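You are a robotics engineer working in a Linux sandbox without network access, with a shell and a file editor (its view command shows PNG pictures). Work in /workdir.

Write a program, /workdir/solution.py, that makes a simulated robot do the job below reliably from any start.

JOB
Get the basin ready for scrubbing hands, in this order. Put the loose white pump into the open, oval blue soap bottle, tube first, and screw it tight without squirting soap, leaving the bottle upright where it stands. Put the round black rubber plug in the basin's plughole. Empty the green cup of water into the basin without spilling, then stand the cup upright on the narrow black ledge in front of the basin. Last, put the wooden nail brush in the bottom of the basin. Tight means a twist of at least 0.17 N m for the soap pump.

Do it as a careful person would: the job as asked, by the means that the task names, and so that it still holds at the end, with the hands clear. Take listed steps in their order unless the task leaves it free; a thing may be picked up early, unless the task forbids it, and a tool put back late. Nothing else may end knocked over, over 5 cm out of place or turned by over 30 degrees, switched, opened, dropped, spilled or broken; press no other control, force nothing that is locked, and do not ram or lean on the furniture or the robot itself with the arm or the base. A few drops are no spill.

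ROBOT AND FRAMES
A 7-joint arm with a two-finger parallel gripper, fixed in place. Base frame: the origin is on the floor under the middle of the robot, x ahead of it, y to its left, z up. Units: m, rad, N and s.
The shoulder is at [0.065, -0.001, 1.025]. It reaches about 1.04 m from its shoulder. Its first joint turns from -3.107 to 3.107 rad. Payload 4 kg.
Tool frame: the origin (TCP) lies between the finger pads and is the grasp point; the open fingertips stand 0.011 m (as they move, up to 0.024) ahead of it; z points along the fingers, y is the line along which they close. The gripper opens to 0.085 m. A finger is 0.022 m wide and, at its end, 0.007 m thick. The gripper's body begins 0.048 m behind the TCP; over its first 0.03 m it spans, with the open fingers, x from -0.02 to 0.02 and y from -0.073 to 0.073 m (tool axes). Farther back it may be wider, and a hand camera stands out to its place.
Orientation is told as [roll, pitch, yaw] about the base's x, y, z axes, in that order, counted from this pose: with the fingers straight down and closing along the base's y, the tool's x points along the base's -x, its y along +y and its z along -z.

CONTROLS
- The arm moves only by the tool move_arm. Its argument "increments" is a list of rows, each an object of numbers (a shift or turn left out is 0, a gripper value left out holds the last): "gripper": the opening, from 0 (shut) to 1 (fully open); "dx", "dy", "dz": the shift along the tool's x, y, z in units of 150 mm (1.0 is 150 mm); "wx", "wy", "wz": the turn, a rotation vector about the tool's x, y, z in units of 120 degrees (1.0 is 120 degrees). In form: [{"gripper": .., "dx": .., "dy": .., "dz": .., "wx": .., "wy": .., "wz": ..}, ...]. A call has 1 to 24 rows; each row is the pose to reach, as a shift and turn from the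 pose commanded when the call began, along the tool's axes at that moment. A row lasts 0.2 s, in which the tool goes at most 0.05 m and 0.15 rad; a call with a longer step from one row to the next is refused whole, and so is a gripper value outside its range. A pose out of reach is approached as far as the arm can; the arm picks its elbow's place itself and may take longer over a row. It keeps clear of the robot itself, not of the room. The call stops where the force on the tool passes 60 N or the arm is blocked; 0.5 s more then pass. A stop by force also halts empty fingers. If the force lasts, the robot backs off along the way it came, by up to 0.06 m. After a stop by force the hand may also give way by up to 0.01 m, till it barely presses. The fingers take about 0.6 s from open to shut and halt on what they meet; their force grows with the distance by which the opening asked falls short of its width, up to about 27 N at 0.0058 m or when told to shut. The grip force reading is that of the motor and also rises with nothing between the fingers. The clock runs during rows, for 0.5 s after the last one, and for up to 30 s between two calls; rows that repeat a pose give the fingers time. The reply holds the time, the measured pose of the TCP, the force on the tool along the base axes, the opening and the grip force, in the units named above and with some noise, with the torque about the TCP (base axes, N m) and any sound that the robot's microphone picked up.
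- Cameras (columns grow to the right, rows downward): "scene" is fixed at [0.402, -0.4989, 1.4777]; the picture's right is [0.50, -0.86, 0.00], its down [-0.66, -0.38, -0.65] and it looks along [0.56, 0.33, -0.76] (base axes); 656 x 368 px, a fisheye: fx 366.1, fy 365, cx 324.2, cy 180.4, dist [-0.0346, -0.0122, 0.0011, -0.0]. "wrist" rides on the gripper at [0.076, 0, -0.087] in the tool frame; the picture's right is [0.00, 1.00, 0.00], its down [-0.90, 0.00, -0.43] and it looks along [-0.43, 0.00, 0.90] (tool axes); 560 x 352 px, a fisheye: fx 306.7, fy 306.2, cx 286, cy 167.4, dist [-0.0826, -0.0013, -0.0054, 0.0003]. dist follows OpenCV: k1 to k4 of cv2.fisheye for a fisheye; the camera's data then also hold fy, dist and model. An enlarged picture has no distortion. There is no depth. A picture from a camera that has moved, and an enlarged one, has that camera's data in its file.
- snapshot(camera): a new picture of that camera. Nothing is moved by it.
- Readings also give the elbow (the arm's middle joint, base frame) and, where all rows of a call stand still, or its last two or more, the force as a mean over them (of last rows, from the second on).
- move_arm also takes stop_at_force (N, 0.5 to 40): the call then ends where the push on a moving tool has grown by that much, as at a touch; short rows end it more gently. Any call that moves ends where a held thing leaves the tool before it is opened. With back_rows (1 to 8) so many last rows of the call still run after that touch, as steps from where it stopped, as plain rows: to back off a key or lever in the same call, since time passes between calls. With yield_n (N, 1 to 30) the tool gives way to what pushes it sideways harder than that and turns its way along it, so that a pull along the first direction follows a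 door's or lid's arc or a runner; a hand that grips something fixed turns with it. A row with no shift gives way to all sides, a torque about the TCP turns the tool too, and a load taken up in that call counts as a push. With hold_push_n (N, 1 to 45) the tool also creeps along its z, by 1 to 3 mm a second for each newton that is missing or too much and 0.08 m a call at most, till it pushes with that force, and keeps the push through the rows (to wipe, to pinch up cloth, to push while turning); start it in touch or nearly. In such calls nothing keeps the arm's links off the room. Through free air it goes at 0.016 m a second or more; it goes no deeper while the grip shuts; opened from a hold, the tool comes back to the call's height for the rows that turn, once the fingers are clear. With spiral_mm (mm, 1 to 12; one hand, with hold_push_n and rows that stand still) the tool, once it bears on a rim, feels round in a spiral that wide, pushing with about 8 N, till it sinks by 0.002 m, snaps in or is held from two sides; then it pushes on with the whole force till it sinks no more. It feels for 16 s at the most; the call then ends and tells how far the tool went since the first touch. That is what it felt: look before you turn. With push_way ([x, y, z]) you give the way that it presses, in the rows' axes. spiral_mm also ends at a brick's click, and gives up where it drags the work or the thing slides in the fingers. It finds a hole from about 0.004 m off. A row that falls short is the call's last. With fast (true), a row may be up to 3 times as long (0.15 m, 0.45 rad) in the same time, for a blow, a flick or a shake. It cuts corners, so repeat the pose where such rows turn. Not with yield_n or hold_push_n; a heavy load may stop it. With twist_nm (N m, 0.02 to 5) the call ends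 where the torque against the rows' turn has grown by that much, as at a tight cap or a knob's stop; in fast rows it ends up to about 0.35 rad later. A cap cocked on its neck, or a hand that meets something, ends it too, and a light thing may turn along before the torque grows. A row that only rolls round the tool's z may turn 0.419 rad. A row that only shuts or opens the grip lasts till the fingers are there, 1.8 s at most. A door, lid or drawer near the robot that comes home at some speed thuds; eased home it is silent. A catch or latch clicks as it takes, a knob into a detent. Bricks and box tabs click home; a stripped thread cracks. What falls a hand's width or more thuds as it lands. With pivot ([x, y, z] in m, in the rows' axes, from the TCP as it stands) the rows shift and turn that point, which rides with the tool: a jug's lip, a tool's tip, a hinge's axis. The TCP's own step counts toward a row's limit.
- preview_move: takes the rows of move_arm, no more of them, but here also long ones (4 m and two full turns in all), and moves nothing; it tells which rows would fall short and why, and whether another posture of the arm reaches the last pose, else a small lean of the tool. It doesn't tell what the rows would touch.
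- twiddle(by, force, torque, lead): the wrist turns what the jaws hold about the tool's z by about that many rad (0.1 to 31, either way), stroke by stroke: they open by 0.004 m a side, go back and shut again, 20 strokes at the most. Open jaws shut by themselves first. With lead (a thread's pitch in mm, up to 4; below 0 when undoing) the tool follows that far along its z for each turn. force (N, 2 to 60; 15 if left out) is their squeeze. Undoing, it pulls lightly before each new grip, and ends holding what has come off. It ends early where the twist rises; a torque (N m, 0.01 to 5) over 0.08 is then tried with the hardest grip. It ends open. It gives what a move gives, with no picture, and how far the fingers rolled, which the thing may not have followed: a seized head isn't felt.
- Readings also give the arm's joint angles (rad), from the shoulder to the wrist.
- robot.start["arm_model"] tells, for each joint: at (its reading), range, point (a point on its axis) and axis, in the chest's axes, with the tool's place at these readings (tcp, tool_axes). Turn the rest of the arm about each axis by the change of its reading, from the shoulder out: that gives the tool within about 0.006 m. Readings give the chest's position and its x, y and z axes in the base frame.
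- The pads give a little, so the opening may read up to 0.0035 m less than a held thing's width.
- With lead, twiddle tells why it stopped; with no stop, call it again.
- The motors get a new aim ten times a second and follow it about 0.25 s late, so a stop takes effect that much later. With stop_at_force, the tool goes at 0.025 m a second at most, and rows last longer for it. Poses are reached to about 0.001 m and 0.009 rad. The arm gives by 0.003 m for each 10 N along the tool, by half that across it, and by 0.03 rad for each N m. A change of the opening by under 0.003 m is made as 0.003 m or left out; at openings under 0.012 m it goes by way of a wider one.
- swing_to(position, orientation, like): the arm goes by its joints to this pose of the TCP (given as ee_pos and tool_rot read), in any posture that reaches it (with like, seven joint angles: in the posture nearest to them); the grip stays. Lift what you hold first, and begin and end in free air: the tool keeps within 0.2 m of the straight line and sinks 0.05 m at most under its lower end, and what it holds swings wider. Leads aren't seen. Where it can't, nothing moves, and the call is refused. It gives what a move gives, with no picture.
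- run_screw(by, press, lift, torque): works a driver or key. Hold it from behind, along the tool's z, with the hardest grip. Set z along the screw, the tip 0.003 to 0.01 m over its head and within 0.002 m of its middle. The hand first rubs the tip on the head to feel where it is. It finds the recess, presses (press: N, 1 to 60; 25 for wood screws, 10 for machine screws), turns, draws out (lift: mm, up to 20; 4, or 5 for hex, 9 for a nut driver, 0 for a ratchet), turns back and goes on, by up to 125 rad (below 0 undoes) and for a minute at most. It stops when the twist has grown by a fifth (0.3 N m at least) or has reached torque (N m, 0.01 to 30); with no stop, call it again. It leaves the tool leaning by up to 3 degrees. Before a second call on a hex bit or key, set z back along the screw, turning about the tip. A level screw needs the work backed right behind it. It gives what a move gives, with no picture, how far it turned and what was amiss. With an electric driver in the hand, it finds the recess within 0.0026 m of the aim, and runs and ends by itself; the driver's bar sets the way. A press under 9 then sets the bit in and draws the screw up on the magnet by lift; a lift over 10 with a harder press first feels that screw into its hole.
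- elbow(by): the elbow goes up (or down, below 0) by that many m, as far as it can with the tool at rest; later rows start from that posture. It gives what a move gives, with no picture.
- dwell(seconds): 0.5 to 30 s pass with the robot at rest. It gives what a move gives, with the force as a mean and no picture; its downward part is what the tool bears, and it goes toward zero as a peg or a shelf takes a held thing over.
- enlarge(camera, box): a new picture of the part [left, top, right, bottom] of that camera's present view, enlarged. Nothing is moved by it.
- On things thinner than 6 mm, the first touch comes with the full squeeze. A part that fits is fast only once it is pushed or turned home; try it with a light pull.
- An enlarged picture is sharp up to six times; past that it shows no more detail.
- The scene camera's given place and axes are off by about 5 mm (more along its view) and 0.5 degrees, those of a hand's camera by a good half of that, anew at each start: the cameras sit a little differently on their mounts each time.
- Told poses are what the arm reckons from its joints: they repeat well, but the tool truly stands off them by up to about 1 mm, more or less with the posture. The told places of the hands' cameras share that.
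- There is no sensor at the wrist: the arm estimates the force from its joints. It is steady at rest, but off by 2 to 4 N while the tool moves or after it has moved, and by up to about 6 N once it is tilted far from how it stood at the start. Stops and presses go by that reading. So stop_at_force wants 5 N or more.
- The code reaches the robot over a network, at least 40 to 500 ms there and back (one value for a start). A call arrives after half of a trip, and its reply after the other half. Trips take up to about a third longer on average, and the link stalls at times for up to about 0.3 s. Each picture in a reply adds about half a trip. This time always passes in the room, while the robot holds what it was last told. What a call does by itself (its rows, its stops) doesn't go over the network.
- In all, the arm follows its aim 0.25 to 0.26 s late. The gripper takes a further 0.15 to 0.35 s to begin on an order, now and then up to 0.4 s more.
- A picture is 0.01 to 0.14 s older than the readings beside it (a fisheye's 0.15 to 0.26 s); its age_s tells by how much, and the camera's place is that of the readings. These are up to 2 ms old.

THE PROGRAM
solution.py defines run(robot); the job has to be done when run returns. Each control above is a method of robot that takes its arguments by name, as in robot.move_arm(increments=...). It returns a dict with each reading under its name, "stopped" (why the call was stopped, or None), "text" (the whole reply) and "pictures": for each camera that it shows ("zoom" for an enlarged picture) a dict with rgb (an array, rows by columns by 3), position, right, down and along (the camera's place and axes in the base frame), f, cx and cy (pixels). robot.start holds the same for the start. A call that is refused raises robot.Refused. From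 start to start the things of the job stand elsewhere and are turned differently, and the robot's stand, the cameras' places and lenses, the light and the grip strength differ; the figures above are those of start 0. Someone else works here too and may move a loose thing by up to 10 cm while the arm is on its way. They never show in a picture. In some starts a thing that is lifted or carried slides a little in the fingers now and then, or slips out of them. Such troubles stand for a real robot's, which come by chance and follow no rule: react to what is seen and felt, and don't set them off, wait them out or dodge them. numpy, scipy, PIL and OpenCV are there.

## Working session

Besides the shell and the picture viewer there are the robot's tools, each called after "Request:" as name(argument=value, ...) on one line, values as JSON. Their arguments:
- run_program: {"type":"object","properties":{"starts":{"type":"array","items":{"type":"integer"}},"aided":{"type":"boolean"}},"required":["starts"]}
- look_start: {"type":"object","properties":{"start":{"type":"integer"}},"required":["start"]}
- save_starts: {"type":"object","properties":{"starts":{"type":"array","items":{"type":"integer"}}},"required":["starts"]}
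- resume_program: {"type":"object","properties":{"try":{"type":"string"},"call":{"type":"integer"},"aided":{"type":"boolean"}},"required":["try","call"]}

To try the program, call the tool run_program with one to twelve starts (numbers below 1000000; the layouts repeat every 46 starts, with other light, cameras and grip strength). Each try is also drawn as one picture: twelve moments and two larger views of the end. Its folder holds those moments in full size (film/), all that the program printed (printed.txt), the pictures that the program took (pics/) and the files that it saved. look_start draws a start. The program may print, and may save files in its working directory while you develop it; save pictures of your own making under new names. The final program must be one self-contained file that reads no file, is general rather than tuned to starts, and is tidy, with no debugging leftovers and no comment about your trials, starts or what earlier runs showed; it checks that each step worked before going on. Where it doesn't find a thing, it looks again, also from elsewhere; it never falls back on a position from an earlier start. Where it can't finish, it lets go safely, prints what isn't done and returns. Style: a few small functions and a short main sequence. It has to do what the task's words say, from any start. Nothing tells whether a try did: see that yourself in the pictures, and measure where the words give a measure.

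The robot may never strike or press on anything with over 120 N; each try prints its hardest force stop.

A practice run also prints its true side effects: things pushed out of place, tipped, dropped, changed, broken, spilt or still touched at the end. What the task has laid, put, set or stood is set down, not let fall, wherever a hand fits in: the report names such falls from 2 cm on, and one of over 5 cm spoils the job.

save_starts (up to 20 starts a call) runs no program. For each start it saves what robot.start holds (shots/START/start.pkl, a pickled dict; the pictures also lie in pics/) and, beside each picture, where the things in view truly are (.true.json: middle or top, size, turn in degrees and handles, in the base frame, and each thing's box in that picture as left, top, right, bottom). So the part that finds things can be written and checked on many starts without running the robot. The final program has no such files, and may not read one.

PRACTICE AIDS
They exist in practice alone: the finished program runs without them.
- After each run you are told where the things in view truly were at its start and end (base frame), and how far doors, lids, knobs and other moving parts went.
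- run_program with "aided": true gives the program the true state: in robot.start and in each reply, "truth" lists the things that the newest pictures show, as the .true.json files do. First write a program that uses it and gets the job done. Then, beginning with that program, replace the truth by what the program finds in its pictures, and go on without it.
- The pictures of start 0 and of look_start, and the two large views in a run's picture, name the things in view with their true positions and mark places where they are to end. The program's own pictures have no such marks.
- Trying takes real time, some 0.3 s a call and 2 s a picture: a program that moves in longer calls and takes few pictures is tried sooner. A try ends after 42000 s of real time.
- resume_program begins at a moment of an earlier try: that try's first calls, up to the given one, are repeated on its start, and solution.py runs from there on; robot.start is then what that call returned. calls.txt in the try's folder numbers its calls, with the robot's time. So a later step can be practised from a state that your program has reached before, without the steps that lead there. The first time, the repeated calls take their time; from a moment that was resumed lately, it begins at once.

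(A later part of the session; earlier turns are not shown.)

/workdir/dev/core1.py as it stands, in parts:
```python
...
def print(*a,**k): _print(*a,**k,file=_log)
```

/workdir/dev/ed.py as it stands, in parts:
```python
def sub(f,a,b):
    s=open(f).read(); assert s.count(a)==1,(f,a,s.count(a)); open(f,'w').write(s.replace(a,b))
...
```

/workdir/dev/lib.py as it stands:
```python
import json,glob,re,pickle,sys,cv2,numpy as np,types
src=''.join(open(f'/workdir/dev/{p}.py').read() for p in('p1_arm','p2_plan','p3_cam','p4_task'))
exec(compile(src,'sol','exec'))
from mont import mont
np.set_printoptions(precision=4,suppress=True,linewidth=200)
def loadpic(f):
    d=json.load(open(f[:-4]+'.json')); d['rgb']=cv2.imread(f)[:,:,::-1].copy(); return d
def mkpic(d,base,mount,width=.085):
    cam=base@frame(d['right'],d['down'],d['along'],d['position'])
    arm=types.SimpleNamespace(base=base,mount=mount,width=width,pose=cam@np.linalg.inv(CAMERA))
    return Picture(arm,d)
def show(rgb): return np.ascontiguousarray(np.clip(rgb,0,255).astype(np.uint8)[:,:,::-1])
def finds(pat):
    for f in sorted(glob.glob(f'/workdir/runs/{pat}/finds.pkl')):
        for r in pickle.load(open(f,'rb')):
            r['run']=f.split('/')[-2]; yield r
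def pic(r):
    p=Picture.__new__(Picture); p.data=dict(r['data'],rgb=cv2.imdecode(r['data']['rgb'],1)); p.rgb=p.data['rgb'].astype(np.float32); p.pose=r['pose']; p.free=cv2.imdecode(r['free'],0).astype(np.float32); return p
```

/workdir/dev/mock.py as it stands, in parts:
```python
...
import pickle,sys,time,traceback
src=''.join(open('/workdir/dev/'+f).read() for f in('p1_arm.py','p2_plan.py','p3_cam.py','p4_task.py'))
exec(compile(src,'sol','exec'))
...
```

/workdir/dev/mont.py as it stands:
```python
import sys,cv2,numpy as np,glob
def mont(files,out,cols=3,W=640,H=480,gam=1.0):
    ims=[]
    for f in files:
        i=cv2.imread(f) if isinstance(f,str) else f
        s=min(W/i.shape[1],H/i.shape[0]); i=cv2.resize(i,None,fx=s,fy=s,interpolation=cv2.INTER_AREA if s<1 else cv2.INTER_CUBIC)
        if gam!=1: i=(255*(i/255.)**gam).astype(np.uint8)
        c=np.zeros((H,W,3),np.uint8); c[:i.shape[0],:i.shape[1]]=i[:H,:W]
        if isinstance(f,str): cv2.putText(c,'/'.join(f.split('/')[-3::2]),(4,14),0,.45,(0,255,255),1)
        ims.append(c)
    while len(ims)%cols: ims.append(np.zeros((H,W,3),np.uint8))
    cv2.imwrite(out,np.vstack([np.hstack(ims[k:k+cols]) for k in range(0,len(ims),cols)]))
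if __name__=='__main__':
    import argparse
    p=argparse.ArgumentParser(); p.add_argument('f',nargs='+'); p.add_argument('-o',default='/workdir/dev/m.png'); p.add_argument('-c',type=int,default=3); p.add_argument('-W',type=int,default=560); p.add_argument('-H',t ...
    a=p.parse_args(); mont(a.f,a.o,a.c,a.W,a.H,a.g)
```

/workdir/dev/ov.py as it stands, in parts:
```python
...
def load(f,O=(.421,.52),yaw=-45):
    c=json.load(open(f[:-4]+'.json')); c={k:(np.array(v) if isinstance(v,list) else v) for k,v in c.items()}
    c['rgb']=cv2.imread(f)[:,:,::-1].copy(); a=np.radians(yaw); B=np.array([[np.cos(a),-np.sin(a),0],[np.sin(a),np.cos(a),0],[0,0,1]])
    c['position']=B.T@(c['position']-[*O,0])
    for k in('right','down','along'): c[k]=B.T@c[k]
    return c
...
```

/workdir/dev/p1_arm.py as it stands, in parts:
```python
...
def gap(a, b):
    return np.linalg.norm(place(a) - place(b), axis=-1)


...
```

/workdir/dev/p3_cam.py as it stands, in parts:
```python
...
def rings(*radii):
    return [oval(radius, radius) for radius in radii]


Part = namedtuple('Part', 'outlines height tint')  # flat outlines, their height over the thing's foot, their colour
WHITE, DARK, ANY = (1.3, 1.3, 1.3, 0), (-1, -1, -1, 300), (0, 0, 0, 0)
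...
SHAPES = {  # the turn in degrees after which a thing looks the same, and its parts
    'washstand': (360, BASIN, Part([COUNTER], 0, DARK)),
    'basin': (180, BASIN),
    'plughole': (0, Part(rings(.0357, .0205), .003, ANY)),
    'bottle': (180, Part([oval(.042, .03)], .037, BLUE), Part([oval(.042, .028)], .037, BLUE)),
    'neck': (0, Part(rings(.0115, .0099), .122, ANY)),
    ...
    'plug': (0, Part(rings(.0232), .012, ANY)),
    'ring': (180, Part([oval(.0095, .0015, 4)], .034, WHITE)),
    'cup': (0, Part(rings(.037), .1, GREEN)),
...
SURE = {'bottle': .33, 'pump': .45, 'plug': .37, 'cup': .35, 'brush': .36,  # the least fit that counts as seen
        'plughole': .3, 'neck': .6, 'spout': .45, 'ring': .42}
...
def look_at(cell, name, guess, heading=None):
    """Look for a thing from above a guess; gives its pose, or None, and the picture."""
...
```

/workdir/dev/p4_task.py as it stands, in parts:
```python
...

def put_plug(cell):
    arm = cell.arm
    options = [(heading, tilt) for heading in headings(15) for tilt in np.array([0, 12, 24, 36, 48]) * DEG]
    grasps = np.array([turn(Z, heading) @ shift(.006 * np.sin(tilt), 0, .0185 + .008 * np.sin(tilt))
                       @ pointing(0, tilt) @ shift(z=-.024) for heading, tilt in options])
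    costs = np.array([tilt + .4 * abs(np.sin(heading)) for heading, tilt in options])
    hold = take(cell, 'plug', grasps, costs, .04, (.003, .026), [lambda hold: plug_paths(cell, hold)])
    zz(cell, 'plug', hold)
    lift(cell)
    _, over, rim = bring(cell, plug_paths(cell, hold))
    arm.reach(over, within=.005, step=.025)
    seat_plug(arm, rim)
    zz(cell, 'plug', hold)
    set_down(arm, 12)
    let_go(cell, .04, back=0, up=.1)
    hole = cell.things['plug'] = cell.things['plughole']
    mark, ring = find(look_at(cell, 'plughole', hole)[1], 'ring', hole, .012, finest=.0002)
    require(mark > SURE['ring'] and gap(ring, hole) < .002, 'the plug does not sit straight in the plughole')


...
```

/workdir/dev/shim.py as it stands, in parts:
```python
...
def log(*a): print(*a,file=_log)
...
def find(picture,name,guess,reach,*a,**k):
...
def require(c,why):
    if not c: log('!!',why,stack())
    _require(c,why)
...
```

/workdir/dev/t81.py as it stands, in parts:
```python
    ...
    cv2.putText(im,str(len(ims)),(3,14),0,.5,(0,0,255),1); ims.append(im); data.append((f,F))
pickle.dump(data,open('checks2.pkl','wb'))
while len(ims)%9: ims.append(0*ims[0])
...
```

View /workdir/dev/o.png

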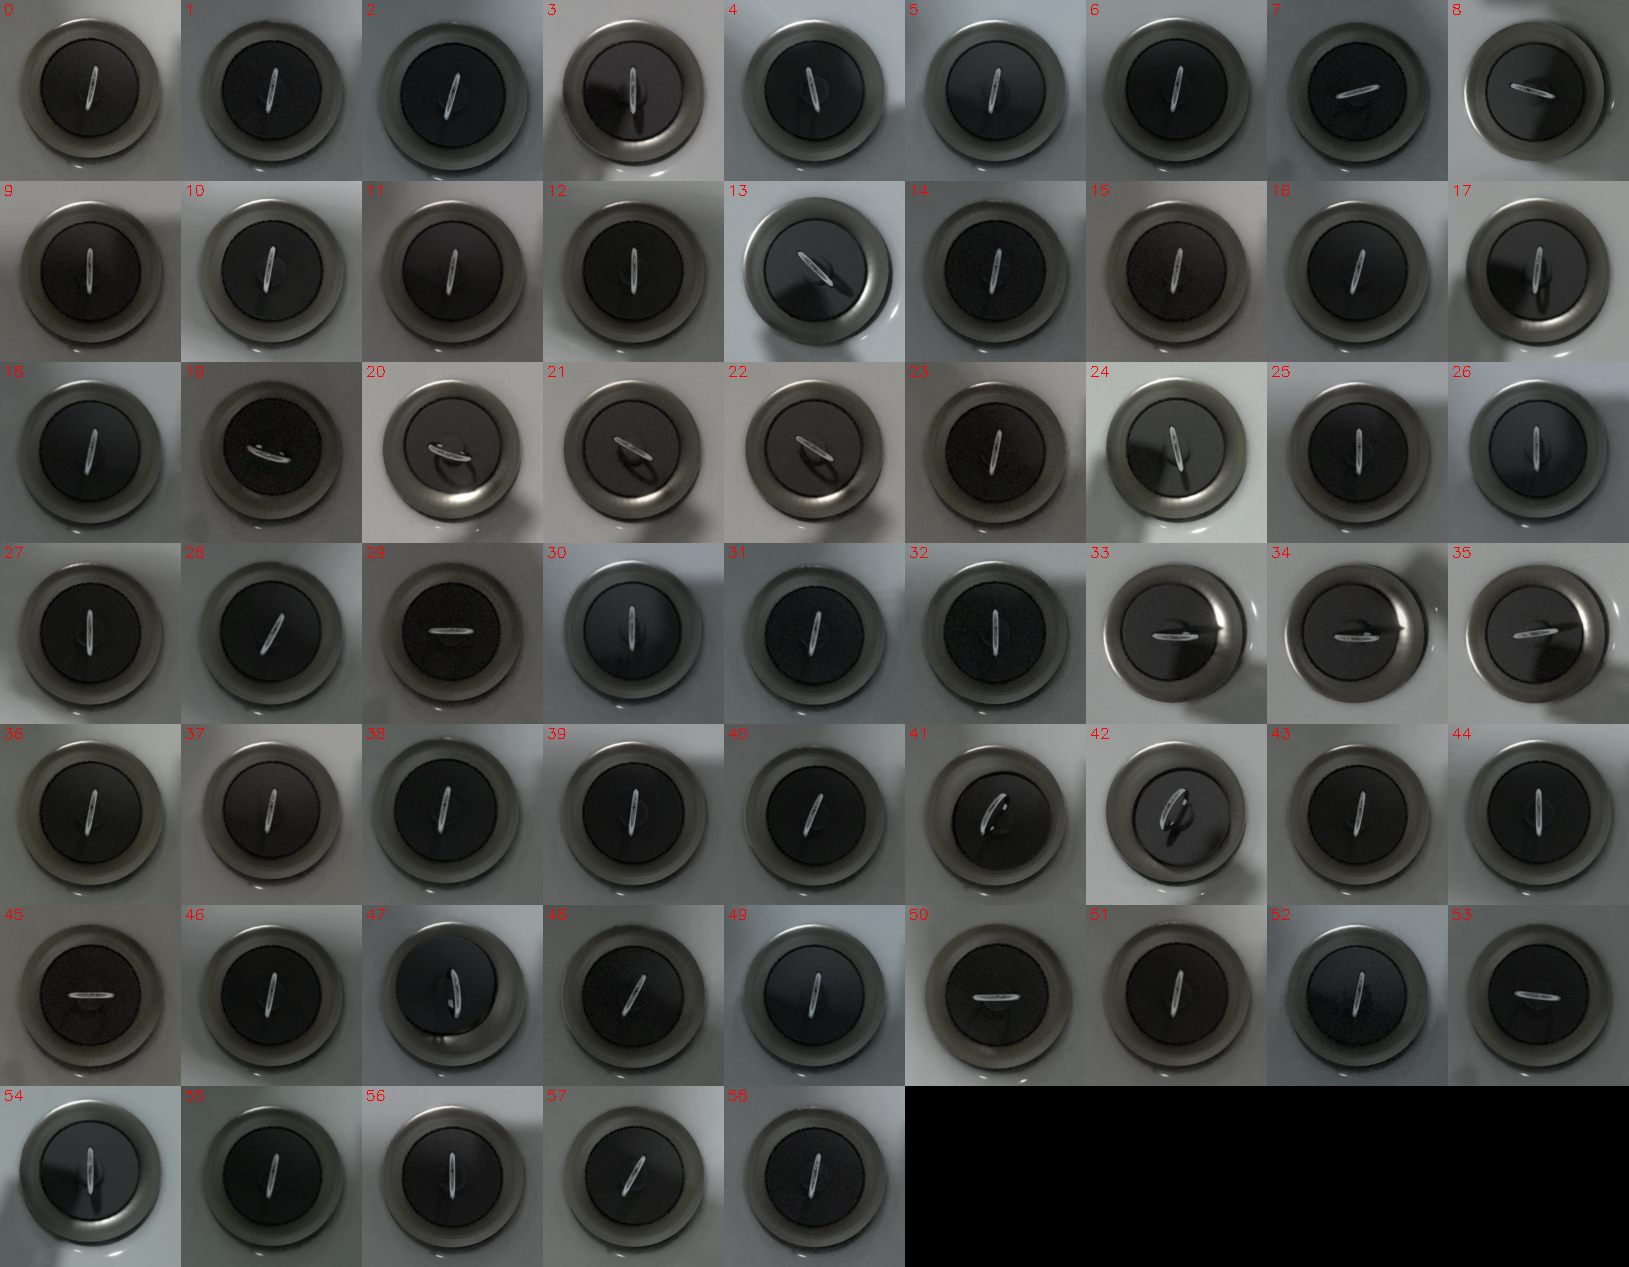

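```bash
cd /workdir/dev; cat > t82.py <<'EOF'
from lib import *
res=[]
for i,(f,F) in enumerate(pickle.load(open('checks2.pkl','rb'))):
    p=mkpic(loadpic(f),np.eye(4),np.eye(4))
    mr,R=find(p,'ring',F,.012,finest=.0002); row=[]
    for rad in (.0232,.024,.0245,.025,.0255):
        SHAPES['disc']=(0,Part(rings(rad),.012,ANY))
        md,D=find(p,'disc',R,.008,finest=.0002); row+= [md,gap(D,R)*1000]
    print(i,f[14:-9].replace('/pics',''),'%.2f |'%mr,'  '.join('%.2f %4.1f'%(row[k],row[k+1]) for k in range(0,10,2)))
EOF
python3 t82.py
```

```text
0 078_start500/239 0.57 | 0.68  1.2  0.91  0.4  0.78  0.6  0.61  1.4  0.53  3.1
1 078_start501/255 0.61 | 0.68  0.2  0.69  0.8  0.96  0.0  0.66  0.5  0.55  1.4
2 078_start502/254 0.60 | 0.37  2.7  0.45  1.9  0.71  0.3  0.84  0.9  0.82  0.3
3 078_start503/243 0.68 | 0.98  0.2  1.02  1.0  1.04  0.3  0.84  0.4  0.68  1.4
4 078_start504/247 0.70 | 0.88  0.5  0.76  0.6  1.04  0.6  0.70  1.2  0.61  1.7
5 078_start505/258 0.59 | 0.96  0.5  0.87  1.1  1.03  0.5  0.67  1.1  0.62  1.5
6 078_start506/245 0.58 | 0.45  1.5  0.73  0.5  0.72  1.1  0.97  0.4  0.66  1.1
7 078_start507/236 0.59 | 0.55  1.0  0.82  0.2  0.81  0.3  0.53  1.1  0.50  1.5
8 078_start508/253 0.51 | 0.69  1.4  0.79  2.1  0.95  1.3  0.65  2.1  0.63  3.9
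9 078_start509/288 0.61 | 0.81  0.2  0.75  0.8  0.99  0.3  0.66  0.6  0.58  1.1
10 078_start510/271 0.62 | 0.59  1.0  0.89  0.0  0.75  0.8  0.98  1.2  0.67  1.5
11 078_start511/269 0.65 | 0.89  0.5  0.85  0.8  1.03  0.3  0.74  0.3  0.60  1.1
12 079_start1018/253 0.71 | 0.73  0.5  0.74  1.2  0.97  0.3  0.73  0.6  0.63  1.1
13 079_start1019/257 0.61 | 0.51  1.0  0.96  0.4  0.94  0.8  0.88  1.1  0.98  0.3
14 079_start1020/252 0.67 | 0.44  1.7  0.73  1.0  0.88  0.3  0.86  0.4  0.60  1.1
15 079_start1021/228 0.69 | 0.70  0.2  0.77  1.0  1.01  0.5  0.67  1.1  0.53  1.6
16 079_start1022/235 0.64 | 0.76  0.5  0.76  1.3  1.01  0.4  0.75  0.3  0.64  0.8
17 079_start1023/250 0.70 | 0.73  0.3  0.88  1.0  0.95  1.1  1.09  0.4  0.73  0.6
18 079_start1024/301 0.71 | 0.75  0.3  0.84  1.2  0.91  0.3  0.94  0.4  0.68  1.1
19 079_start1025/232 0.54 | 0.74  4.1  0.90  4.4  0.61  5.3  0.46  2.8  0.48  6.9
20 079_start1025/255 0.50 | 0.90  3.7  0.94  4.5  0.80  4.6  0.72  5.7  0.61  6.4
21 079_start1025/340 0.56 | 0.91  0.2  1.06  0.8  0.85  0.6  0.68  0.6  0.63  1.0
22 079_start1025/426 0.59 | 0.88  0.2  1.02  0.6  0.86  0.4  0.64  0.6  0.58  1.0
23 079_start1026/236 0.62 | 0.58  0.2  0.65  0.2  0.95  0.4  0.59  0.8  0.51  1.6
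24 079_start1027/250 0.57 | 0.89  0.3  0.87  1.0  1.04  0.4  0.66  0.8  0.63  1.0
25 079_start1028/252 0.68 | 0.53  1.2  0.74  0.0  0.96  0.5  0.59  1.2  0.53  1.6
26 079_start1029/242 0.62 | 0.81  1.4  1.03  0.8  0.70  0.8  0.59  1.6  0.66  3.4
27 080_start1018/260 0.71 | 0.51  0.2  0.77  1.0  0.96  0.6  0.81  0.6  0.63  1.2
28 080_start1024/246 0.72 | 0.48  2.9  0.78  2.1  0.95  1.3  0.92  1.2  0.63  0.8
29 080_start1025/242 0.64 | 0.62  0.5  0.99  0.6  0.65  1.0  0.53  1.8  0.46  2.4
30 080_start1029/247 0.63 | 0.80  1.9  1.07  1.3  0.70  1.6  0.64  3.5  0.63  4.5
31 085_start1030/395 0.68 | 0.64  0.7  0.91  0.6  0.85  0.8  0.59  1.3  0.51  2.0
32 085_start1031/278 0.61 | 0.45  2.4  0.64  1.3  0.64  0.8  0.89  0.3  0.56  1.0
33 085_start1032/247 0.58 | 0.88  3.3  0.91  3.9  0.71  4.7  0.57  5.4  0.54  5.7
34 085_start1032/272 0.55 | 0.92  3.4  0.83  4.3  0.83  4.3  0.68  5.4  0.59  6.1
35 085_start1032/341 0.60 | 0.90  0.0  1.03  0.6  0.65  1.0  0.62  0.8  0.57  1.1
36 085_start1033/253 0.61 | 0.44  0.2  0.68  0.6  0.79  1.1  1.00  0.6  0.68  0.8
37 085_start1034/233 0.61 | 0.86  0.5  0.93  0.6  0.66  0.6  0.57  1.2  0.60  2.8
38 085_start1035/255 0.74 | 0.39  1.7  0.57  0.4  0.79  0.5  0.97  0.4  0.88  0.6
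39 085_start1036/290 0.62 | 0.44  2.0  0.78  0.8  0.69  0.3  0.99  0.5  0.66  1.1
40 085_start1037/256 0.60 | 0.55  1.1  0.74  2.0  0.96  2.1  0.65  2.9  0.61  3.5
41 085_start1038/255 0.42 | 0.58  7.6  0.79  7.2  0.77  8.0  0.91  8.3  0.73  8.8
42 085_start1038/277 0.36 | 0.93  8.3  0.83  7.0  0.85  7.8  0.88  8.1  0.82  8.8
43 085_start1038/308 0.57 | 0.58  0.9  0.71  0.7  0.93  0.9  0.61  1.6  0.53  3.3
44 085_start1039/230 0.72 | 0.41  1.4  0.62  0.6  0.83  0.4  0.97  0.7  0.84  0.8
45 085_start1040/243 0.60 | 0.44  1.8  0.75  1.0  0.89  0.4  0.79  0.4  0.55  1.0
46 085_start1041/250 0.59 | 0.60  0.5  0.66  0.6  0.96  0.3  0.67  0.8  0.60  1.4
47 086_start1042/302 0.58 | 0.59  6.2  0.61  6.0  0.85  5.4  0.81  5.4  0.66  6.1
48 086_start1043/245 0.62 | 0.44  1.1  0.70  1.4  0.71  1.1  0.95  1.3  0.60  2.1
49 086_start1044/239 0.59 | 0.97  0.0  0.83  1.0  0.93  0.3  0.74  0.5  0.62  1.1
50 086_start1045/238 0.76 | 0.42  2.9  0.59  2.0  0.80  2.1  1.06  1.3  0.84  1.0
51 086_start1046/262 0.75 | 0.44  1.4  0.64  0.3  0.77  0.7  1.05  0.8  0.73  0.8
52 086_start1047/234 0.52 | 0.81  0.5  0.70  1.3  0.89  0.7  0.58  1.2  0.48  1.7
53 086_start1048/264 0.70 | 0.71  0.5  0.78  1.3  0.97  0.5  0.84  0.3  0.57  0.6
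54 086_start1049/277 0.66 | 1.05  0.3  1.00  0.8  1.04  0.0  0.88  0.3  0.69  1.1
55 086_start1050/250 0.68 | 0.64  0.7  0.92  0.2  0.85  0.4  0.61  1.1  0.54  1.7
56 086_start1051/288 0.58 | 0.58  0.9  0.74  0.5  0.95  0.8  0.73  1.3  0.60  1.9
57 086_start1052/237 0.59 | 0.65  0.7  0.75  0.8  0.93  0.6  0.63  0.4  0.56  1.1
58 086_start1053/262 0.58 | 0.64  0.5  0.67  1.5  0.99  0.8  0.60  1.6  0.52  1.9
```

```bash
cd /workdir/runs/086_start1042; cat printed.txt | head -20; ls; grep -n "" calls.txt | sed -n '225,305p' | cut -c1-230
```

```text
calls.txt
film
film.png
pics
printed.txt
solution.py
225:225 439.3 s move_arm
226:226 441.4 s move_arm
227:227 442.3 s move_arm
228:228 444.5 s move_arm
229:229 445.4 s move_arm
230:230 447.4 s move_arm
231:231 448.5 s move_arm
232:232 450.6 s move_arm
233:233 451.5 s move_arm
234:234 452.3 s move_arm
235:235 454.8 s move_arm
236:236 455.6 s move_arm
237:237 457.7 s move_arm
238:238 458.6 s move_arm
239:239 460.7 s move_arm
240:240 461.5 s move_arm
241:241 463.7 s move_arm
242:242 464.5 s move_arm
243:243 466.6 s move_arm
244:244 467.4 s move_arm
245:245 469.8 s move_arm
246:246 470.7 s move_arm
247:247 472.9 s move_arm
248:248 473.9 s move_arm
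249:249 475.2 s move_arm
250:250 476.0 s move_arm
251:251 478.2 s move_arm
252:252 479.1 s move_arm
253:253 479.9 s move_arm
254:254 482.3 s move_arm
255:255 484.7 s move_arm
256:256 486.2 s move_arm
257:257 487.4 s move_arm
258:258 489.1 s move_arm
259:259 490.3 s move_arm
260:260 491.5 s swing_to
261:261 492.9 s move_arm
262:262 493.1 s enlarge
263:263 497.8 s swing_to
264:264 499.5 s move_arm
265:265 499.6 s snapshot
266:266 502.9 s move_arm
267:267 504.5 s move_arm
268:268 504.6 s enlarge
269:269 506.3 s move_arm
270:270 512.0 s swing_to
271:271 513.0 s move_arm
272:272 513.9 s move_arm
273:273 514.0 s snapshot
274:274 517.2 s move_arm
275:275 517.3 s snapshot
276:276 519.2 s move_arm
277:277 519.4 s snapshot
278:278 521.3 s move_arm
279:279 523.2 s move_arm
280:280 525.6 s move_arm
281:281 528.8 s move_arm
282:282 531.7 s move_arm
283:283 533.7 s move_arm
284:284 538.0 s move_arm
285:285 542.2 s move_arm
286:286 546.5 s move_arm
287:287 549.1 s dwell
288:288 553.7 s move_arm
289:289 555.6 s move_arm
290:290 557.1 s swing_to
291:291 559.1 s move_arm
292:292 561.5 s move_arm
293:293 564.0 s move_arm
294:294 565.4 s move_arm
295:295 566.6 s move_arm
296:296 568.3 s move_arm
297:297 570.0 s move_arm
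298:298 570.8 s move_arm
299:299 571.0 s enlarge
300:300 574.5 s move_arm
301:301 576.8 s move_arm
302:302 577.0 s snapshot
303:303 582.5 s swing_to
304:304 583.8 s move_arm
305:305 585.4 s move_arm
```

```bash
cd /workdir/dev; cat > e.py <<'EOF'
from ed import *
sub('p3_cam.py', """    'ring': (180,""", """    'disc': (0, Part(rings(.0245), .012, ANY)),
    'ring': (180,""")
sub('p4_task.py', """def put_plug(cell):
""", '''def plug_seated(cell):
    """Whether the plug's ring stands straight over the middle of the plughole and of the plug's own disc."""
    hole = cell.things['plughole']
    _, picture = look_at(cell, 'plughole', hole)
    mark, ring = find(picture, 'ring', hole, .012, finest=.0002)
    _, disc = find(picture, 'disc', ring, .008, finest=.0002)
    log('  seated', round(mark, 2), round(gap(ring, hole) * 1000, 1), round(gap(ring, disc) * 1000, 1))
    return mark > SURE['ring'] and gap(ring, hole) < .002 and gap(ring, disc) < .003


def put_plug(cell):
''')
sub('p4_task.py', """    hole = cell.things['plug'] = cell.things['plughole']
    mark, ring = find(look_at(cell, 'plughole', hole)[1], 'ring', hole, .012, finest=.0002)
    require(mark > SURE['ring'] and gap(ring, hole) < .002, 'the plug does not sit straight in the plughole')
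""", """    cell.things['plug'] = cell.things['plughole']
    require(plug_seated(cell), 'the plug does not sit straight in the plughole')
""")
EOF
python3 e.py; cat b.sh fin.sh mk.sh shim.py; grep -n "def find" -A22 mock.py
```

```text
#!/bin/bash
cd /workdir/dev; cat p1_arm.py p2_plan.py p3_cam.py p4_task.py shim.py "$@" > ../solution.py; python3 -m pyflakes ../solution.py 2>/dev/null | head
#!/bin/bash
cd /workdir/dev; cat p1_arm.py p2_plan.py p3_cam.py p4_task.py | grep -vE '^\s*(zz|zz_slide|zz_neck|log)\(' > ../solution.py
cd ..; python3 -c "import solution"; wc -l solution.py; awk 'length>120{print FILENAME": "FNR": "length": "$0}' solution.py; rm -rf __pycache__
#!/bin/bash
cd /workdir/dev; export OMP_NUM_THREADS=1
python3 mock.py $1 'range(23)' "$2" > m0.txt 2>&1 & python3 mock.py $1 'range(23,46)' "$2" > m1.txt 2>&1; wait; cut -c1-230 m0.txt m1.txt


# ---- dev shim
import traceback,sys,pickle,time
np.set_printoptions(precision=4,suppress=True,linewidth=250)
_log=open('log.txt','w',buffering=1)
def log(*a): print(*a,file=_log)
TRUE={}; CELL=[]; KEEP=[]; FINDS=[]
NAMES={'blue soap bottle':'bottle','soap pump':'pump','rubber basin plug':'plug','plastic cup':'cup','nail brush':'brush','plughole':'plughole','white basin':'basin','soap pump head':'head'}
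def note(r):
    tr=r.get('truth') or []
    if isinstance(tr,dict): tr=tr.get('things',[])
    for t in tr:
        if t['name'] in NAMES: TRUE[NAMES[t['name']]]=dict(t,t=r.get('t'))
    return r
def stack(skip=()):
    f=sys._getframe(2); names=[]
    while f and f.f_code.co_name not in('run','attempt') and len(names)<6: names.append(f.f_code.co_name); f=f.f_back
    return '<'.join(n for n in names if n not in('send','move','<genexpr>','<listcomp>'))[:26]
_read=Arm.read
SKIP=('t','ee_pos','tool_rot','wrist_force','moment','gripper_width','gripper_force','joint angles','elbow','chest position','chest axes',"joints allow a turn about the tool's z of",'mean force','truth','stops so far')
def read(self,r):
    out=_read(self,r)
    extra=[l[:130] for l in r.get('text','').split('\n') if l.split(':')[0] not in SKIP and l]
    log('m',stack(),r['t'],place(self.pose),'q',self.joints.round(1),'F',self.force.round(0),'w',self.width,r['gripper_force'],extra or '')
    return out
Arm.read=read
def true_pose(cell,name):
    t=TRUE[{'spout':'pump','neck':'bottle','ring':'plug','back':'brush','washstand':'basin'}.get(name,name)]; P=cell.arm.base@shift(*t.get('centre',t.get('top')))@turn(Z,t.get('yaw',0)*DEG)
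    if name=='spout': P=P@turn(Z,-90*DEG)
    if name=='pump':
        h=place(cell.arm.base@shift(*TRUE['head']['centre']))-place(P); a=yaw_of(P)+np.pi/2
        if np.cos(a)*h[0]+np.sin(a)*h[1]>0: a+=np.pi
        P=shift(*place(P))@turn(Z,a)@shift(-.0125)
    return P,t
_find=find
def find(picture,name,guess,reach,*a,**k):
    t0=time.time(); m,P=_find(picture,name,guess,reach,*a,**k); e=''
    try:
        T,t=true_pose(CELL[0],name); sym=SHAPES[name][0]*DEG
        e='err %s %.0f  z %.3f tilt %s @%s'%(((place(P)-place(T))[:2]*1000).round(1),wrap(yaw_of(P)-yaw_of(T),sym)/DEG if sym else 0,T[2,3],t.get('tilt'),t['t'])
    except KeyError: T=None
    if 'calibrate' not in stack() or 'look_at' in stack():
        if not FINDS or FINDS[-1]['id']!=id(picture) or not np.allclose(FINDS[-1]['pose'],picture.pose):
            FINDS.append(dict(id=id(picture),data=dict(picture.data,rgb=cv2.imencode('.jpg',picture.data['rgb'],[1,97,cv2.IMWRITE_JPEG_SAMPLING_FACTOR,cv2.IMWRITE_JPEG_SAMPLING_FACTOR_444])[1]),pose=picture.pose,free=cv2.imencode('.png',picture.free.astype(np.uint8))[1],finds=[],where=stack()))
        FINDS[-1]['finds'].append(dict(name=name,guess=guess,reach=reach,mark=m,found=P,true=T))
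    if 'calibrate' not in stack() or 'look_at' in stack(): log('  f',stack(),name,'%.2f'%m,place(P)[:2],'%.0f'%(yaw_of(P)/DEG),'off %.1f'%(gap(P,guess)*1000),e,'%.1fs'%(time.time()-t0))
    return m,P
_oval=oval_yaw
def oval_yaw(picture,axis):
    y=_oval(picture,axis)
    try: e='%.1f'%(wrap(y-yaw_of(true_pose(CELL[0],'bottle')[0]),np.pi)/DEG)
    except KeyError: e=''
    log('  B yaw %.0f err'%(y/DEG),e); return y
def zz(cell,name,hold):
    arm=cell.arm; P=arm.pose@hold; note(arm.robot.snapshot(camera='wrist')); rec=dict(name=name,hold=hold,tool=arm.pose,width=arm.width,base=arm.base,mount=arm.mount,true=dict(TRUE),things=dict(cell.things))
    rec['wrist']=LAST['pictures']['wrist']
    KEEP.append(rec); t=TRUE.get(name)
    if t:
        c=P@{'pump':shift(.0125,0,.0145),'plug':shift(z=.019),'cup':shift(z=.05),'brush':shift(z=.017)}[name]
        d=(place(arm.base@shift(*t['centre']))-place(c))*1000; ax=c[:3,0] if name=='pump' else c[:3,2]
        log('  H',name,'in tool',(d@arm.pose[:3,:3]).round(1),'world',d.round(1),'tilt',t.get('tilt'),'expected %.0f'%np.degrees(np.arccos(min(1,abs(ax[2])))),'@',t['t'],LAST.get('t'))
def zz_slide(before,now,lying):
    KEEP.append(dict(name='slide',pics=[dict(data=p.data,pose=p.pose) for p in before+now],lying=lying,true=dict(TRUE)))
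def zz_neck(picture,front):
    KEEP.append(dict(name='neck',data=picture.data,pose=picture.pose,front=front,true=dict(TRUE)))
    t=tint(picture.lay_out(front,(30,8),.0005)[0],BLUE).mean(0)
    log('  N',(t[::4]*10).astype(int),'%.2f'%t[28:33].mean(),'true z',TRUE.get('pump',{}).get('centre'),TRUE.get('pump',{}).get('tilt'))
LAST={}
class Spy:
    def __init__(s,r): s.r=r; s.start=r.start; s.Refused=r.Refused
    def __getattr__(s,k):
        def call(**kw):
            try: r=getattr(s.r,k)(**kw)
            except s.Refused as e:
                log('!! refused',k,str(e)[:400],{a:np.round(b,3) for a,b in kw.items() if a!='increments'}); raise
            if k in('snapshot','enlarge'): note(r); LAST.clear(); LAST.update(r)
            return r
        return call
_init=Cell.__init__
def init(self,robot): _init(self,robot); CELL[:]=[self]
Cell.__init__=init
_require=require
def require(c,why):
    if not c: log('!!',why,stack())
    _require(c,why)
_attempt=attempt
def attempt(cell,step,loose):
    log('=====',step.__name__,place(cell.arm.mount)*1000); return _attempt(cell,step,loose)
_run=run
def run(robot):
    note(robot.start)
    try: _run(Spy(robot))
    except Exception as e: log('FAILED',traceback.format_exc()); print('FAILED',repr(e))
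    pickle.dump(KEEP,open('keep.pkl','wb')); pickle.dump(FINDS,open('finds.pkl','wb'))
69:def find(p,name,guess,reach,sweep=180,finest=0,allowed=None):
70-    if name in('ring','tube','plughole'): return 1,guess
71-    if name in('pump','plug','cup','brush') and 'look_at' in where(): W['last']=name
72-    P=W[name]; return (1,P) if allowed or gap(P,guess)<.04 else (0,guess)
73-oval_yaw=lambda p,a:yaw_of(W['bottle'])
74-toppled=lambda p,b: b if W['top'] else None
75-def touch(arm,rim): arm.move(shift(z=-.006)@rim); return .006
76-neck_covered=lambda cell:True
77-def set_down(arm,force=9):
78-    if W['last']!='plug': arm.move(shift(z=-.016)@arm.pose)
79-_let_go=let_go
80-def let_go(cell,*a,**k):
81-    if len(cell.load):
82-        P=cell.arm.pose@W['hold']; W[W['last']]=shift(*P[:3,3])@turn(Z,yaw_of(P))
83-        if W['last']=='brush': W['top']=max(0,W['top']-1); W['brush'][2,3]=cell.things['brush'][2,3]
84-        if W['last']=='pump': W['spout']=W['neck']@turn(Z,yaw_of(cell.arm.pose)+np.pi/2); W['turns']=0
85-    _let_go(cell,*a,**k)
86-_draw=draw_out
87-def draw_out(cell,name):
88-    _draw(cell,name); W[name]=cell.things[name]; NOTES.append('drawn')
89-_take=take
90-def take(*a): W['hold']=_take(*a); return W['hold']
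91-_twist=twist_head
```

```bash
cd /workdir/dev; grep -n "disc" p3_cam.py p4_task.py; grep -n "def plug_seated" -A28 p4_task.py; sed -i "s/if name in('ring','tube','plughole'): return 1,guess/if name in('ring','disc','tube','plughole'): return 1,guess/" mock.py; grep -n "'ring'" mock.py; cmp ../solution.py final_086.py && echo same-as-086
```

```text
p3_cam.py:39:    'disc': (0, Part(rings(.0245), .012, ANY)),
p4_task.py:126:    """Sideways shifts that cover a growing disc evenly."""
p4_task.py:358:    """Whether the plug's ring stands straight over the middle of the plughole and of the plug's own disc."""
p4_task.py:362:    _, disc = find(picture, 'disc', ring, .008, finest=.0002)
p4_task.py:363:    log('  seated', round(mark, 2), round(gap(ring, hole) * 1000, 1), round(gap(ring, disc) * 1000, 1))
p4_task.py:364:    return mark > SURE['ring'] and gap(ring, hole) < .002 and gap(ring, disc) < .003
357:def plug_seated(cell):
358-    """Whether the plug's ring stands straight over the middle of the plughole and of the plug's own disc."""
359-    hole = cell.things['plughole']
360-    _, picture = look_at(cell, 'plughole', hole)
361-    mark, ring = find(picture, 'ring', hole, .012, finest=.0002)
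362-    _, disc = find(picture, 'disc', ring, .008, finest=.0002)
363-    log('  seated', round(mark, 2), round(gap(ring, hole) * 1000, 1), round(gap(ring, disc) * 1000, 1))
364-    return mark > SURE['ring'] and gap(ring, hole) < .002 and gap(ring, disc) < .003
365-
366-
367-def put_plug(cell):
368-    arm = cell.arm
369-    options = [(heading, tilt) for heading in headings(15) for tilt in np.array([0, 12, 24, 36, 48]) * DEG]
370-    grasps = np.array([turn(Z, heading) @ shift(.006 * np.sin(tilt), 0, .0185 + .008 * np.sin(tilt))
371-                       @ pointing(0, tilt) @ shift(z=-.024) for heading, tilt in options])
372-    costs = np.array([tilt + .4 * abs(np.sin(heading)) for heading, tilt in options])
373-    hold = take(cell, 'plug', grasps, costs, .04, (.003, .026), [lambda hold: plug_paths(cell, hold)])
374-    zz(cell, 'plug', hold)
375-    lift(cell)
376-    _, over, rim = bring(cell, plug_paths(cell, hold))
377-    arm.reach(over, within=.005, step=.025)
378-    seat_plug(arm, rim)
379-    zz(cell, 'plug', hold)
380-    set_down(arm, 12)
381-    let_go(cell, .04, back=0, up=.1)
382-    cell.things['plug'] = cell.things['plughole']
383-    require(plug_seated(cell), 'the plug does not sit straight in the plughole')
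384-
385-
70:    if name in('ring','disc','tube','plughole'): return 1,guess
same-as-086
```

```bash
cd /workdir/dev; ./mk.sh 3 '[0]' | tail -8; ./b.sh; wc -l ../solution.py
```

```text
0 of 23 time 29
0 of 23 time 27
1327 ../solution.py
```

Request:
run_program(starts=[1042], aided=true)

```text
start 1042: the program ran to its end; ended at 537 s after 298 calls; force stops 0; side effects: none; picture: runs/087_start1042/film.png
truly, at the start (base frame, m): blue soap bottle middle [0.289, 0.37, 0.805], turned -51.0 degrees; rubber basin plug middle [0.443, 0.28, 0.763], turned -34.0 degrees; plughole top [0.454, 0.55, 0.772], turned -45.0 degrees; plastic cup middle [0.666, 0.198, 0.794], turned -57.0 degrees; white basin middle [0.457, 0.556, 0.808], turned -45.0 degrees; basin ledge top [0.284, 0.383, 0.744], turned -45.0 degrees; nail brush middle [0.215, 0.448, 0.761], turned 108.0 degrees; basin top [0.457, 0.556, 0.78], turned -45.0 degrees
truly, at the end (base frame, m): blue soap bottle middle [0.279, 0.372, 0.805], turned -52.0 degrees; rubber basin plug middle [0.454, 0.55, 0.791], turned -79.0 degrees; plughole top [0.454, 0.55, 0.772], turned -45.0 degrees; plastic cup middle [0.401, 0.265, 0.794], turned 2.0 degrees; white basin middle [0.457, 0.556, 0.808], turned -45.0 degrees; basin ledge top [0.284, 0.383, 0.744], turned -45.0 degrees; nail brush middle [0.388, 0.559, 0.799], turned 96.0 degrees; basin top [0.457, 0.556, 0.78], turned -45.0 degrees; soap pump head middle [0.272, 0.367, 0.895], slid to -0.0 (shut 0.0, open 0.011); soap pump middle [0.279, 0.372, 0.813], turned -52.0 degrees; tap knob middle [0.532, 0.626, 1.034], turned to 0.0 degrees (shut 0.0, open 90.0)
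truly, parts that move: tap knob turns from 0 (shut) to 90 (open) degrees: 0 at the start, 0 to 0 on the way, 0 at the end; soap pump head slides from 0 (shut) to 11 (open) mm: -0 at the start, -0 to 0.8 on the way, -0 at the end; spare pump head slides from 0 (shut) to 11 (open) mm: -0 at the start, -0 to -0 on the way, -0 at the end; lotion pump head slides from 0 (shut) to 11 (open) mm: -0 at the start, -0 to -0 on the way, -0 at the end
```

```bash
cd /workdir/runs/087_start1042; cat printed.txt; awk '/===== put_plug/,/===== empty_cup/' log.txt | cut -c1-190
```

```text
===== put_plug [ 0.9295 -0.673   3.9971]
m reach<travel<go_over<surve 330.4 [ 0.1699 -0.2716  1.0833] q [ 0.6  0.  -0.   1.7 -0.1  1.1  0.2] F [-1.  0. -2.] w 0.0847 0.1 
m grip<go_over<survey 332.7 [ 0.17   -0.2715  1.0833] q [ 0.6  0.  -0.   1.7 -0.1  1.1  0.2] F [-0. -1. -1.] w 0.0 27.1 
  f survey plug 1.24 [ 0.1848 -0.2037] 0 off 111.9 err [-2.7 -0.4] 0  z 0.763 tilt 0 @None 0.2s
  f survey cup 0.76 [ 0.4013 -0.105 ] 0 off 324.3 err [-1.9 -1.4] 0  z 0.794 tilt 0 @None 0.1s
  f survey brush 0.64 [-0.0946 -0.2438] -24 off 253.4 err [-2.1  1.8] 3  z 0.761 tilt 0 @None 0.7s
m reach<travel<go_over<look_ 335.9 [ 0.2066 -0.2252  0.8803] q [-0.1  0.5 -0.5  1.9 -0.3  0.6  1.5] F [-1. -1.  2.] w 0.0 27.1 
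m swing<travel<go_over<look_ 338.0 [ 0.2066 -0.2261  0.8808] q [ 0.3  0.5  0.   2.  -0.7  0.7  1.8] F [-0. -2.  0.] w 0.0 27.6 
m grip<go_over<look_at<locat 339.6 [ 0.2068 -0.2256  0.8811] q [ 0.3  0.5  0.   2.  -0.7  0.7  1.8] F [-0. -2.  1.] w 0.0851 0.0 
  f look_at<locate<take<put_pl plug 1.29 [ 0.1862 -0.2044] 0 off 1.6 err [-1.3 -1.2] 0  z 0.763 tilt 0 @None 0.0s
  f orient<locate<take<put_plu ring 0.31 [ 0.1862 -0.2044] 12 off 0.0 err [-1.3 -1.2] 1  z 0.763 tilt 0 @None 0.1s
m reach<travel<take<put_plug 341.5 [ 0.2166 -0.2153  0.9023] q [ 0.3  0.6 -0.   1.7 -0.5  1.   2. ] F [-1. -2. -1.] w 0.0851 0.1 
m grip<take<put_plug 342.9 [ 0.2166 -0.215   0.9023] q [ 0.3  0.6 -0.   1.7 -0.5  1.   2. ] F [-0. -2. -1.] w 0.0396 0.0 
  f still_there<close_in<take< plug 1.28 [ 0.1855 -0.2055] 12 off 1.4 err [-2.  -2.3] 0  z 0.763 tilt 0 @None 0.0s
m close_in<take<put_plug 346.2 [ 0.2159 -0.2137  0.8421] q [ 0.3  0.7 -0.1  1.7 -0.5  0.9  2.1] F [1. 1. 1.] w 0.0396 0.0 
  f still_there<close_in<take< plug 1.22 [ 0.1865 -0.2053] 12 off 1.0 err [-1.1 -2.1] 0  z 0.763 tilt 0 @None 0.0s
m close_in<take<put_plug 348.2 [ 0.2049 -0.2106  0.8147] q [ 0.3  0.7 -0.1  1.7 -0.5  0.8  2.1] F [ 2. -1.  0.] w 0.0396 0.0 
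  f still_there<close_in<take< plug 1.22 [ 0.1853 -0.2046] 12 off 1.0 err [-2.2 -1.4] 0  z 0.763 tilt 0 @None 0.0s
m close_in<take<put_plug 350.3 [ 0.1937 -0.2068  0.7885] q [ 0.3  0.8 -0.1  1.8 -0.5  0.7  2.1] F [ 1. -1.  2.] w 0.0396 0.0 
m grip<close_in<take<put_plu 351.7 [ 0.1939 -0.2071  0.7887] q [ 0.3  0.8 -0.1  1.8 -0.5  0.7  2.1] F [ 1. -1.  2.] w 0.0041 30.0 
  H plug in tool [ 2.1 -0.3  0.9] world [-2.3  0.4  0. ] tilt 0 expected 0 @ None None
m lift<put_plug 354.4 [ 0.1932 -0.2073  0.9583] q [ 0.3  0.5 -0.   1.6 -0.4  1.1  1.9] F [ 0. -1. -0.] w 0.0041 30.8 
m reach<travel<bring<put_plu 357.2 [ 0.0185 -0.014   0.986 ] q [ 0.8  0.8  0.   1.  -0.4  1.2  1.2] F [-1.  0.  0.] w 0.0041 30.2 
m reach<put_plug 359.4 [ 0.0103 -0.0079  0.8958] q [ 0.8  0.8 -0.   1.1 -0.4  1.   1.3] F [ 2. -1.  1.] w 0.0041 30.6 
m reach<dab<seat_plug<put_pl 360.7 [ 0.012  -0.0092  0.8298] q [ 0.8  0.9 -0.   1.2 -0.5  0.9  1.3] F [ 1. -1. -0.] w 0.0041 30.4 
m reach<dab<seat_plug<put_pl 361.7 [ 0.0105 -0.0091  0.8282] q [ 0.8  0.9 -0.   1.2 -0.5  0.9  1.4] F [ 1. -2. -1.] w 0.0041 30.4 
m touch<dab<seat_plug<put_pl 363.8 [ 0.0109 -0.0096  0.8206] q [ 0.8  0.9 -0.   1.2 -0.5  0.8  1.4] F [ 1. -2.  2.] w 0.0041 30.8 ["stopped in row 8: the force on the tool changed by as much
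m reach<dab<seat_plug<put_pl 364.7 [ 0.0091 -0.0087  0.8284] q [ 0.8  0.9 -0.   1.2 -0.5  0.8  1.4] F [-0. -0. -1.] w 0.0041 30.4 
m reach<dab<seat_plug<put_pl 365.5 [ 0.0101 -0.0087  0.8289] q [ 0.8  0.9 -0.   1.2 -0.5  0.8  1.3] F [-1. -0. -2.] w 0.0041 30.6 
m touch<dab<seat_plug<put_pl 367.8 [ 0.0103 -0.0085  0.8206] q [ 0.8  0.9 -0.   1.2 -0.5  0.8  1.3] F [-1. -1.  1.] w 0.0041 30.3 ["stopped in row 8: the force on the tool changed by as much
m reach<dab<seat_plug<put_pl 368.6 [ 0.0114 -0.0113  0.8287] q [ 0.8  0.9 -0.   1.2 -0.5  0.9  1.3] F [-1. -0. -1.] w 0.0041 30.6 
m touch<dab<seat_plug<put_pl 370.9 [ 0.0117 -0.011   0.8204] q [ 0.8  0.9 -0.   1.2 -0.5  0.8  1.4] F [ 1. -0.  1.] w 0.0041 30.2 ["stopped in row 8: the force on the tool changed by as much
m reach<dab<seat_plug<put_pl 371.8 [ 0.011  -0.0076  0.8285] q [ 0.8  0.9 -0.   1.2 -0.5  0.9  1.3] F [-0. -2. -1.] w 0.0041 31.0 
m reach<dab<seat_plug<put_pl 372.7 [ 0.012  -0.0082  0.8288] q [ 0.8  0.9 -0.   1.2 -0.5  0.8  1.3] F [-0. -2. -1.] w 0.0041 30.5 
m touch<dab<seat_plug<put_pl 375.1 [ 0.0126 -0.0082  0.8197] q [ 0.8  0.9 -0.   1.2 -0.5  0.8  1.4] F [ 0. -1. -0.] w 0.0041 30.5 ["stopped in row 9: the force on the tool changed by as much
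m reach<dab<seat_plug<put_pl 375.9 [ 0.0092 -0.0101  0.8293] q [ 0.8  0.9 -0.   1.2 -0.5  0.9  1.3] F [ 1.  0. -1.] w 0.0041 30.9 
m touch<dab<seat_plug<put_pl 378.1 [ 0.0087 -0.0096  0.8217] q [ 0.8  0.9 -0.   1.2 -0.5  0.8  1.3] F [ 2. -1.  0.] w 0.0041 30.4 ["stopped in row 8: the force on the tool changed by as much
m reach<dab<seat_plug<put_pl 379.0 [ 0.013  -0.0103  0.8286] q [ 0.7  0.9 -0.   1.2 -0.5  0.8  1.3] F [ 1.  0. -2.] w 0.0041 30.3 
m touch<dab<seat_plug<put_pl 381.5 [ 0.0139 -0.0098  0.8168] q [ 0.7  0.9 -0.   1.2 -0.5  0.8  1.4] F [-0.  1.  1.] w 0.0041 30.2 ["stopped in row 9: the force on the tool changed by as much
  H plug in tool [ 2.3 -0.4  1.2] world [-2.5  1.  -0.2] tilt 0 expected 0 @ None None
m press<set_down<put_plug 384.2 [ 0.014  -0.0098  0.8166] q [ 0.7  0.9 -0.1  1.2 -0.5  0.8  1.4] F [ 2. -4. 12.] w 0.0041 30.2 
m press<set_down<put_plug 385.6 [ 0.0139 -0.0098  0.8167] q [ 0.7  0.9 -0.   1.2 -0.5  0.8  1.4] F [1. 1. 1.] w 0.0041 30.4 
m grip<let_go<put_plug 387.1 [ 0.0125 -0.0108  0.817 ] q [ 0.7  0.9 -0.   1.2 -0.5  0.8  1.4] F [ 0.  0. -0.] w 0.04 0.1 
m let_go<put_plug 388.7 [ 0.012  -0.0101  0.9166] q [ 0.8  0.8 -0.   1.1 -0.4  1.   1.2] F [ 0. -1. -1.] w 0.04 0.0 
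m reach<travel<go_over<look_ 389.9 [ 0.032  -0.0219  0.8715] q [ 0.7  0.8 -0.   1.2 -0.5  0.9  1.4] F [ 0. -1.  1.] w 0.04 0.2 
m grip<go_over<look_at<plug_ 391.2 [ 0.0317 -0.0218  0.8716] q [ 0.7  0.8 -0.   1.2 -0.5  0.9  1.4] F [ 0. -1.  1.] w 0.0851 0.0 
  f look_at<plug_seated<put_pl plughole 0.69 [ 0.004  -0.0056] 0 off 0.4 err [-0.4 -1. ] 0  z 0.772 tilt None @None 0.1s
  f plug_seated<put_plug ring 0.64 [ 0.004  -0.0052] -33 off 0.0 err [-0.4 -0.7] 1  z 0.791 tilt 1 @None 0.1s
  f plug_seated<put_plug disc 1.04 [ 0.0041 -0.0056] -33 off 0.4  0.0s
  seated 0.64 0.0 0.4
===== empty_cup [ 0.9295 -0.673   3.9971]
```

```bash
cd /workdir/dev; ./fin.sh; cp ../solution.py final_088.py; diff final_086.py final_088.py; grep -nE "log\(|zz|truth|open\(|pickle" ../solution.py
```

```text
1213 solution.py
418a419
>     'disc': (0, Part(rings(.0245), .012, ANY)),
1045a1047,1055
> def plug_seated(cell):
>     """Whether the plug's ring stands straight over the middle of the plughole and of the plug's own disc."""
>     hole = cell.things['plughole']
>     _, picture = look_at(cell, 'plughole', hole)
>     mark, ring = find(picture, 'ring', hole, .012, finest=.0002)
>     _, disc = find(picture, 'disc', ring, .008, finest=.0002)
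>     return mark > SURE['ring'] and gap(ring, hole) < .002 and gap(ring, disc) < .003
> 
> 
1059,1061c1069,1070
<     hole = cell.things['plug'] = cell.things['plughole']
<     mark, ring = find(look_at(cell, 'plughole', hole)[1], 'ring', hole, .012, finest=.0002)
<     require(mark > SURE['ring'] and gap(ring, hole) < .002, 'the plug does not sit straight in the plughole')
---
>     cell.things['plug'] = cell.things['plughole']
>     require(plug_seated(cell), 'the plug does not sit straight in the plughole')
```

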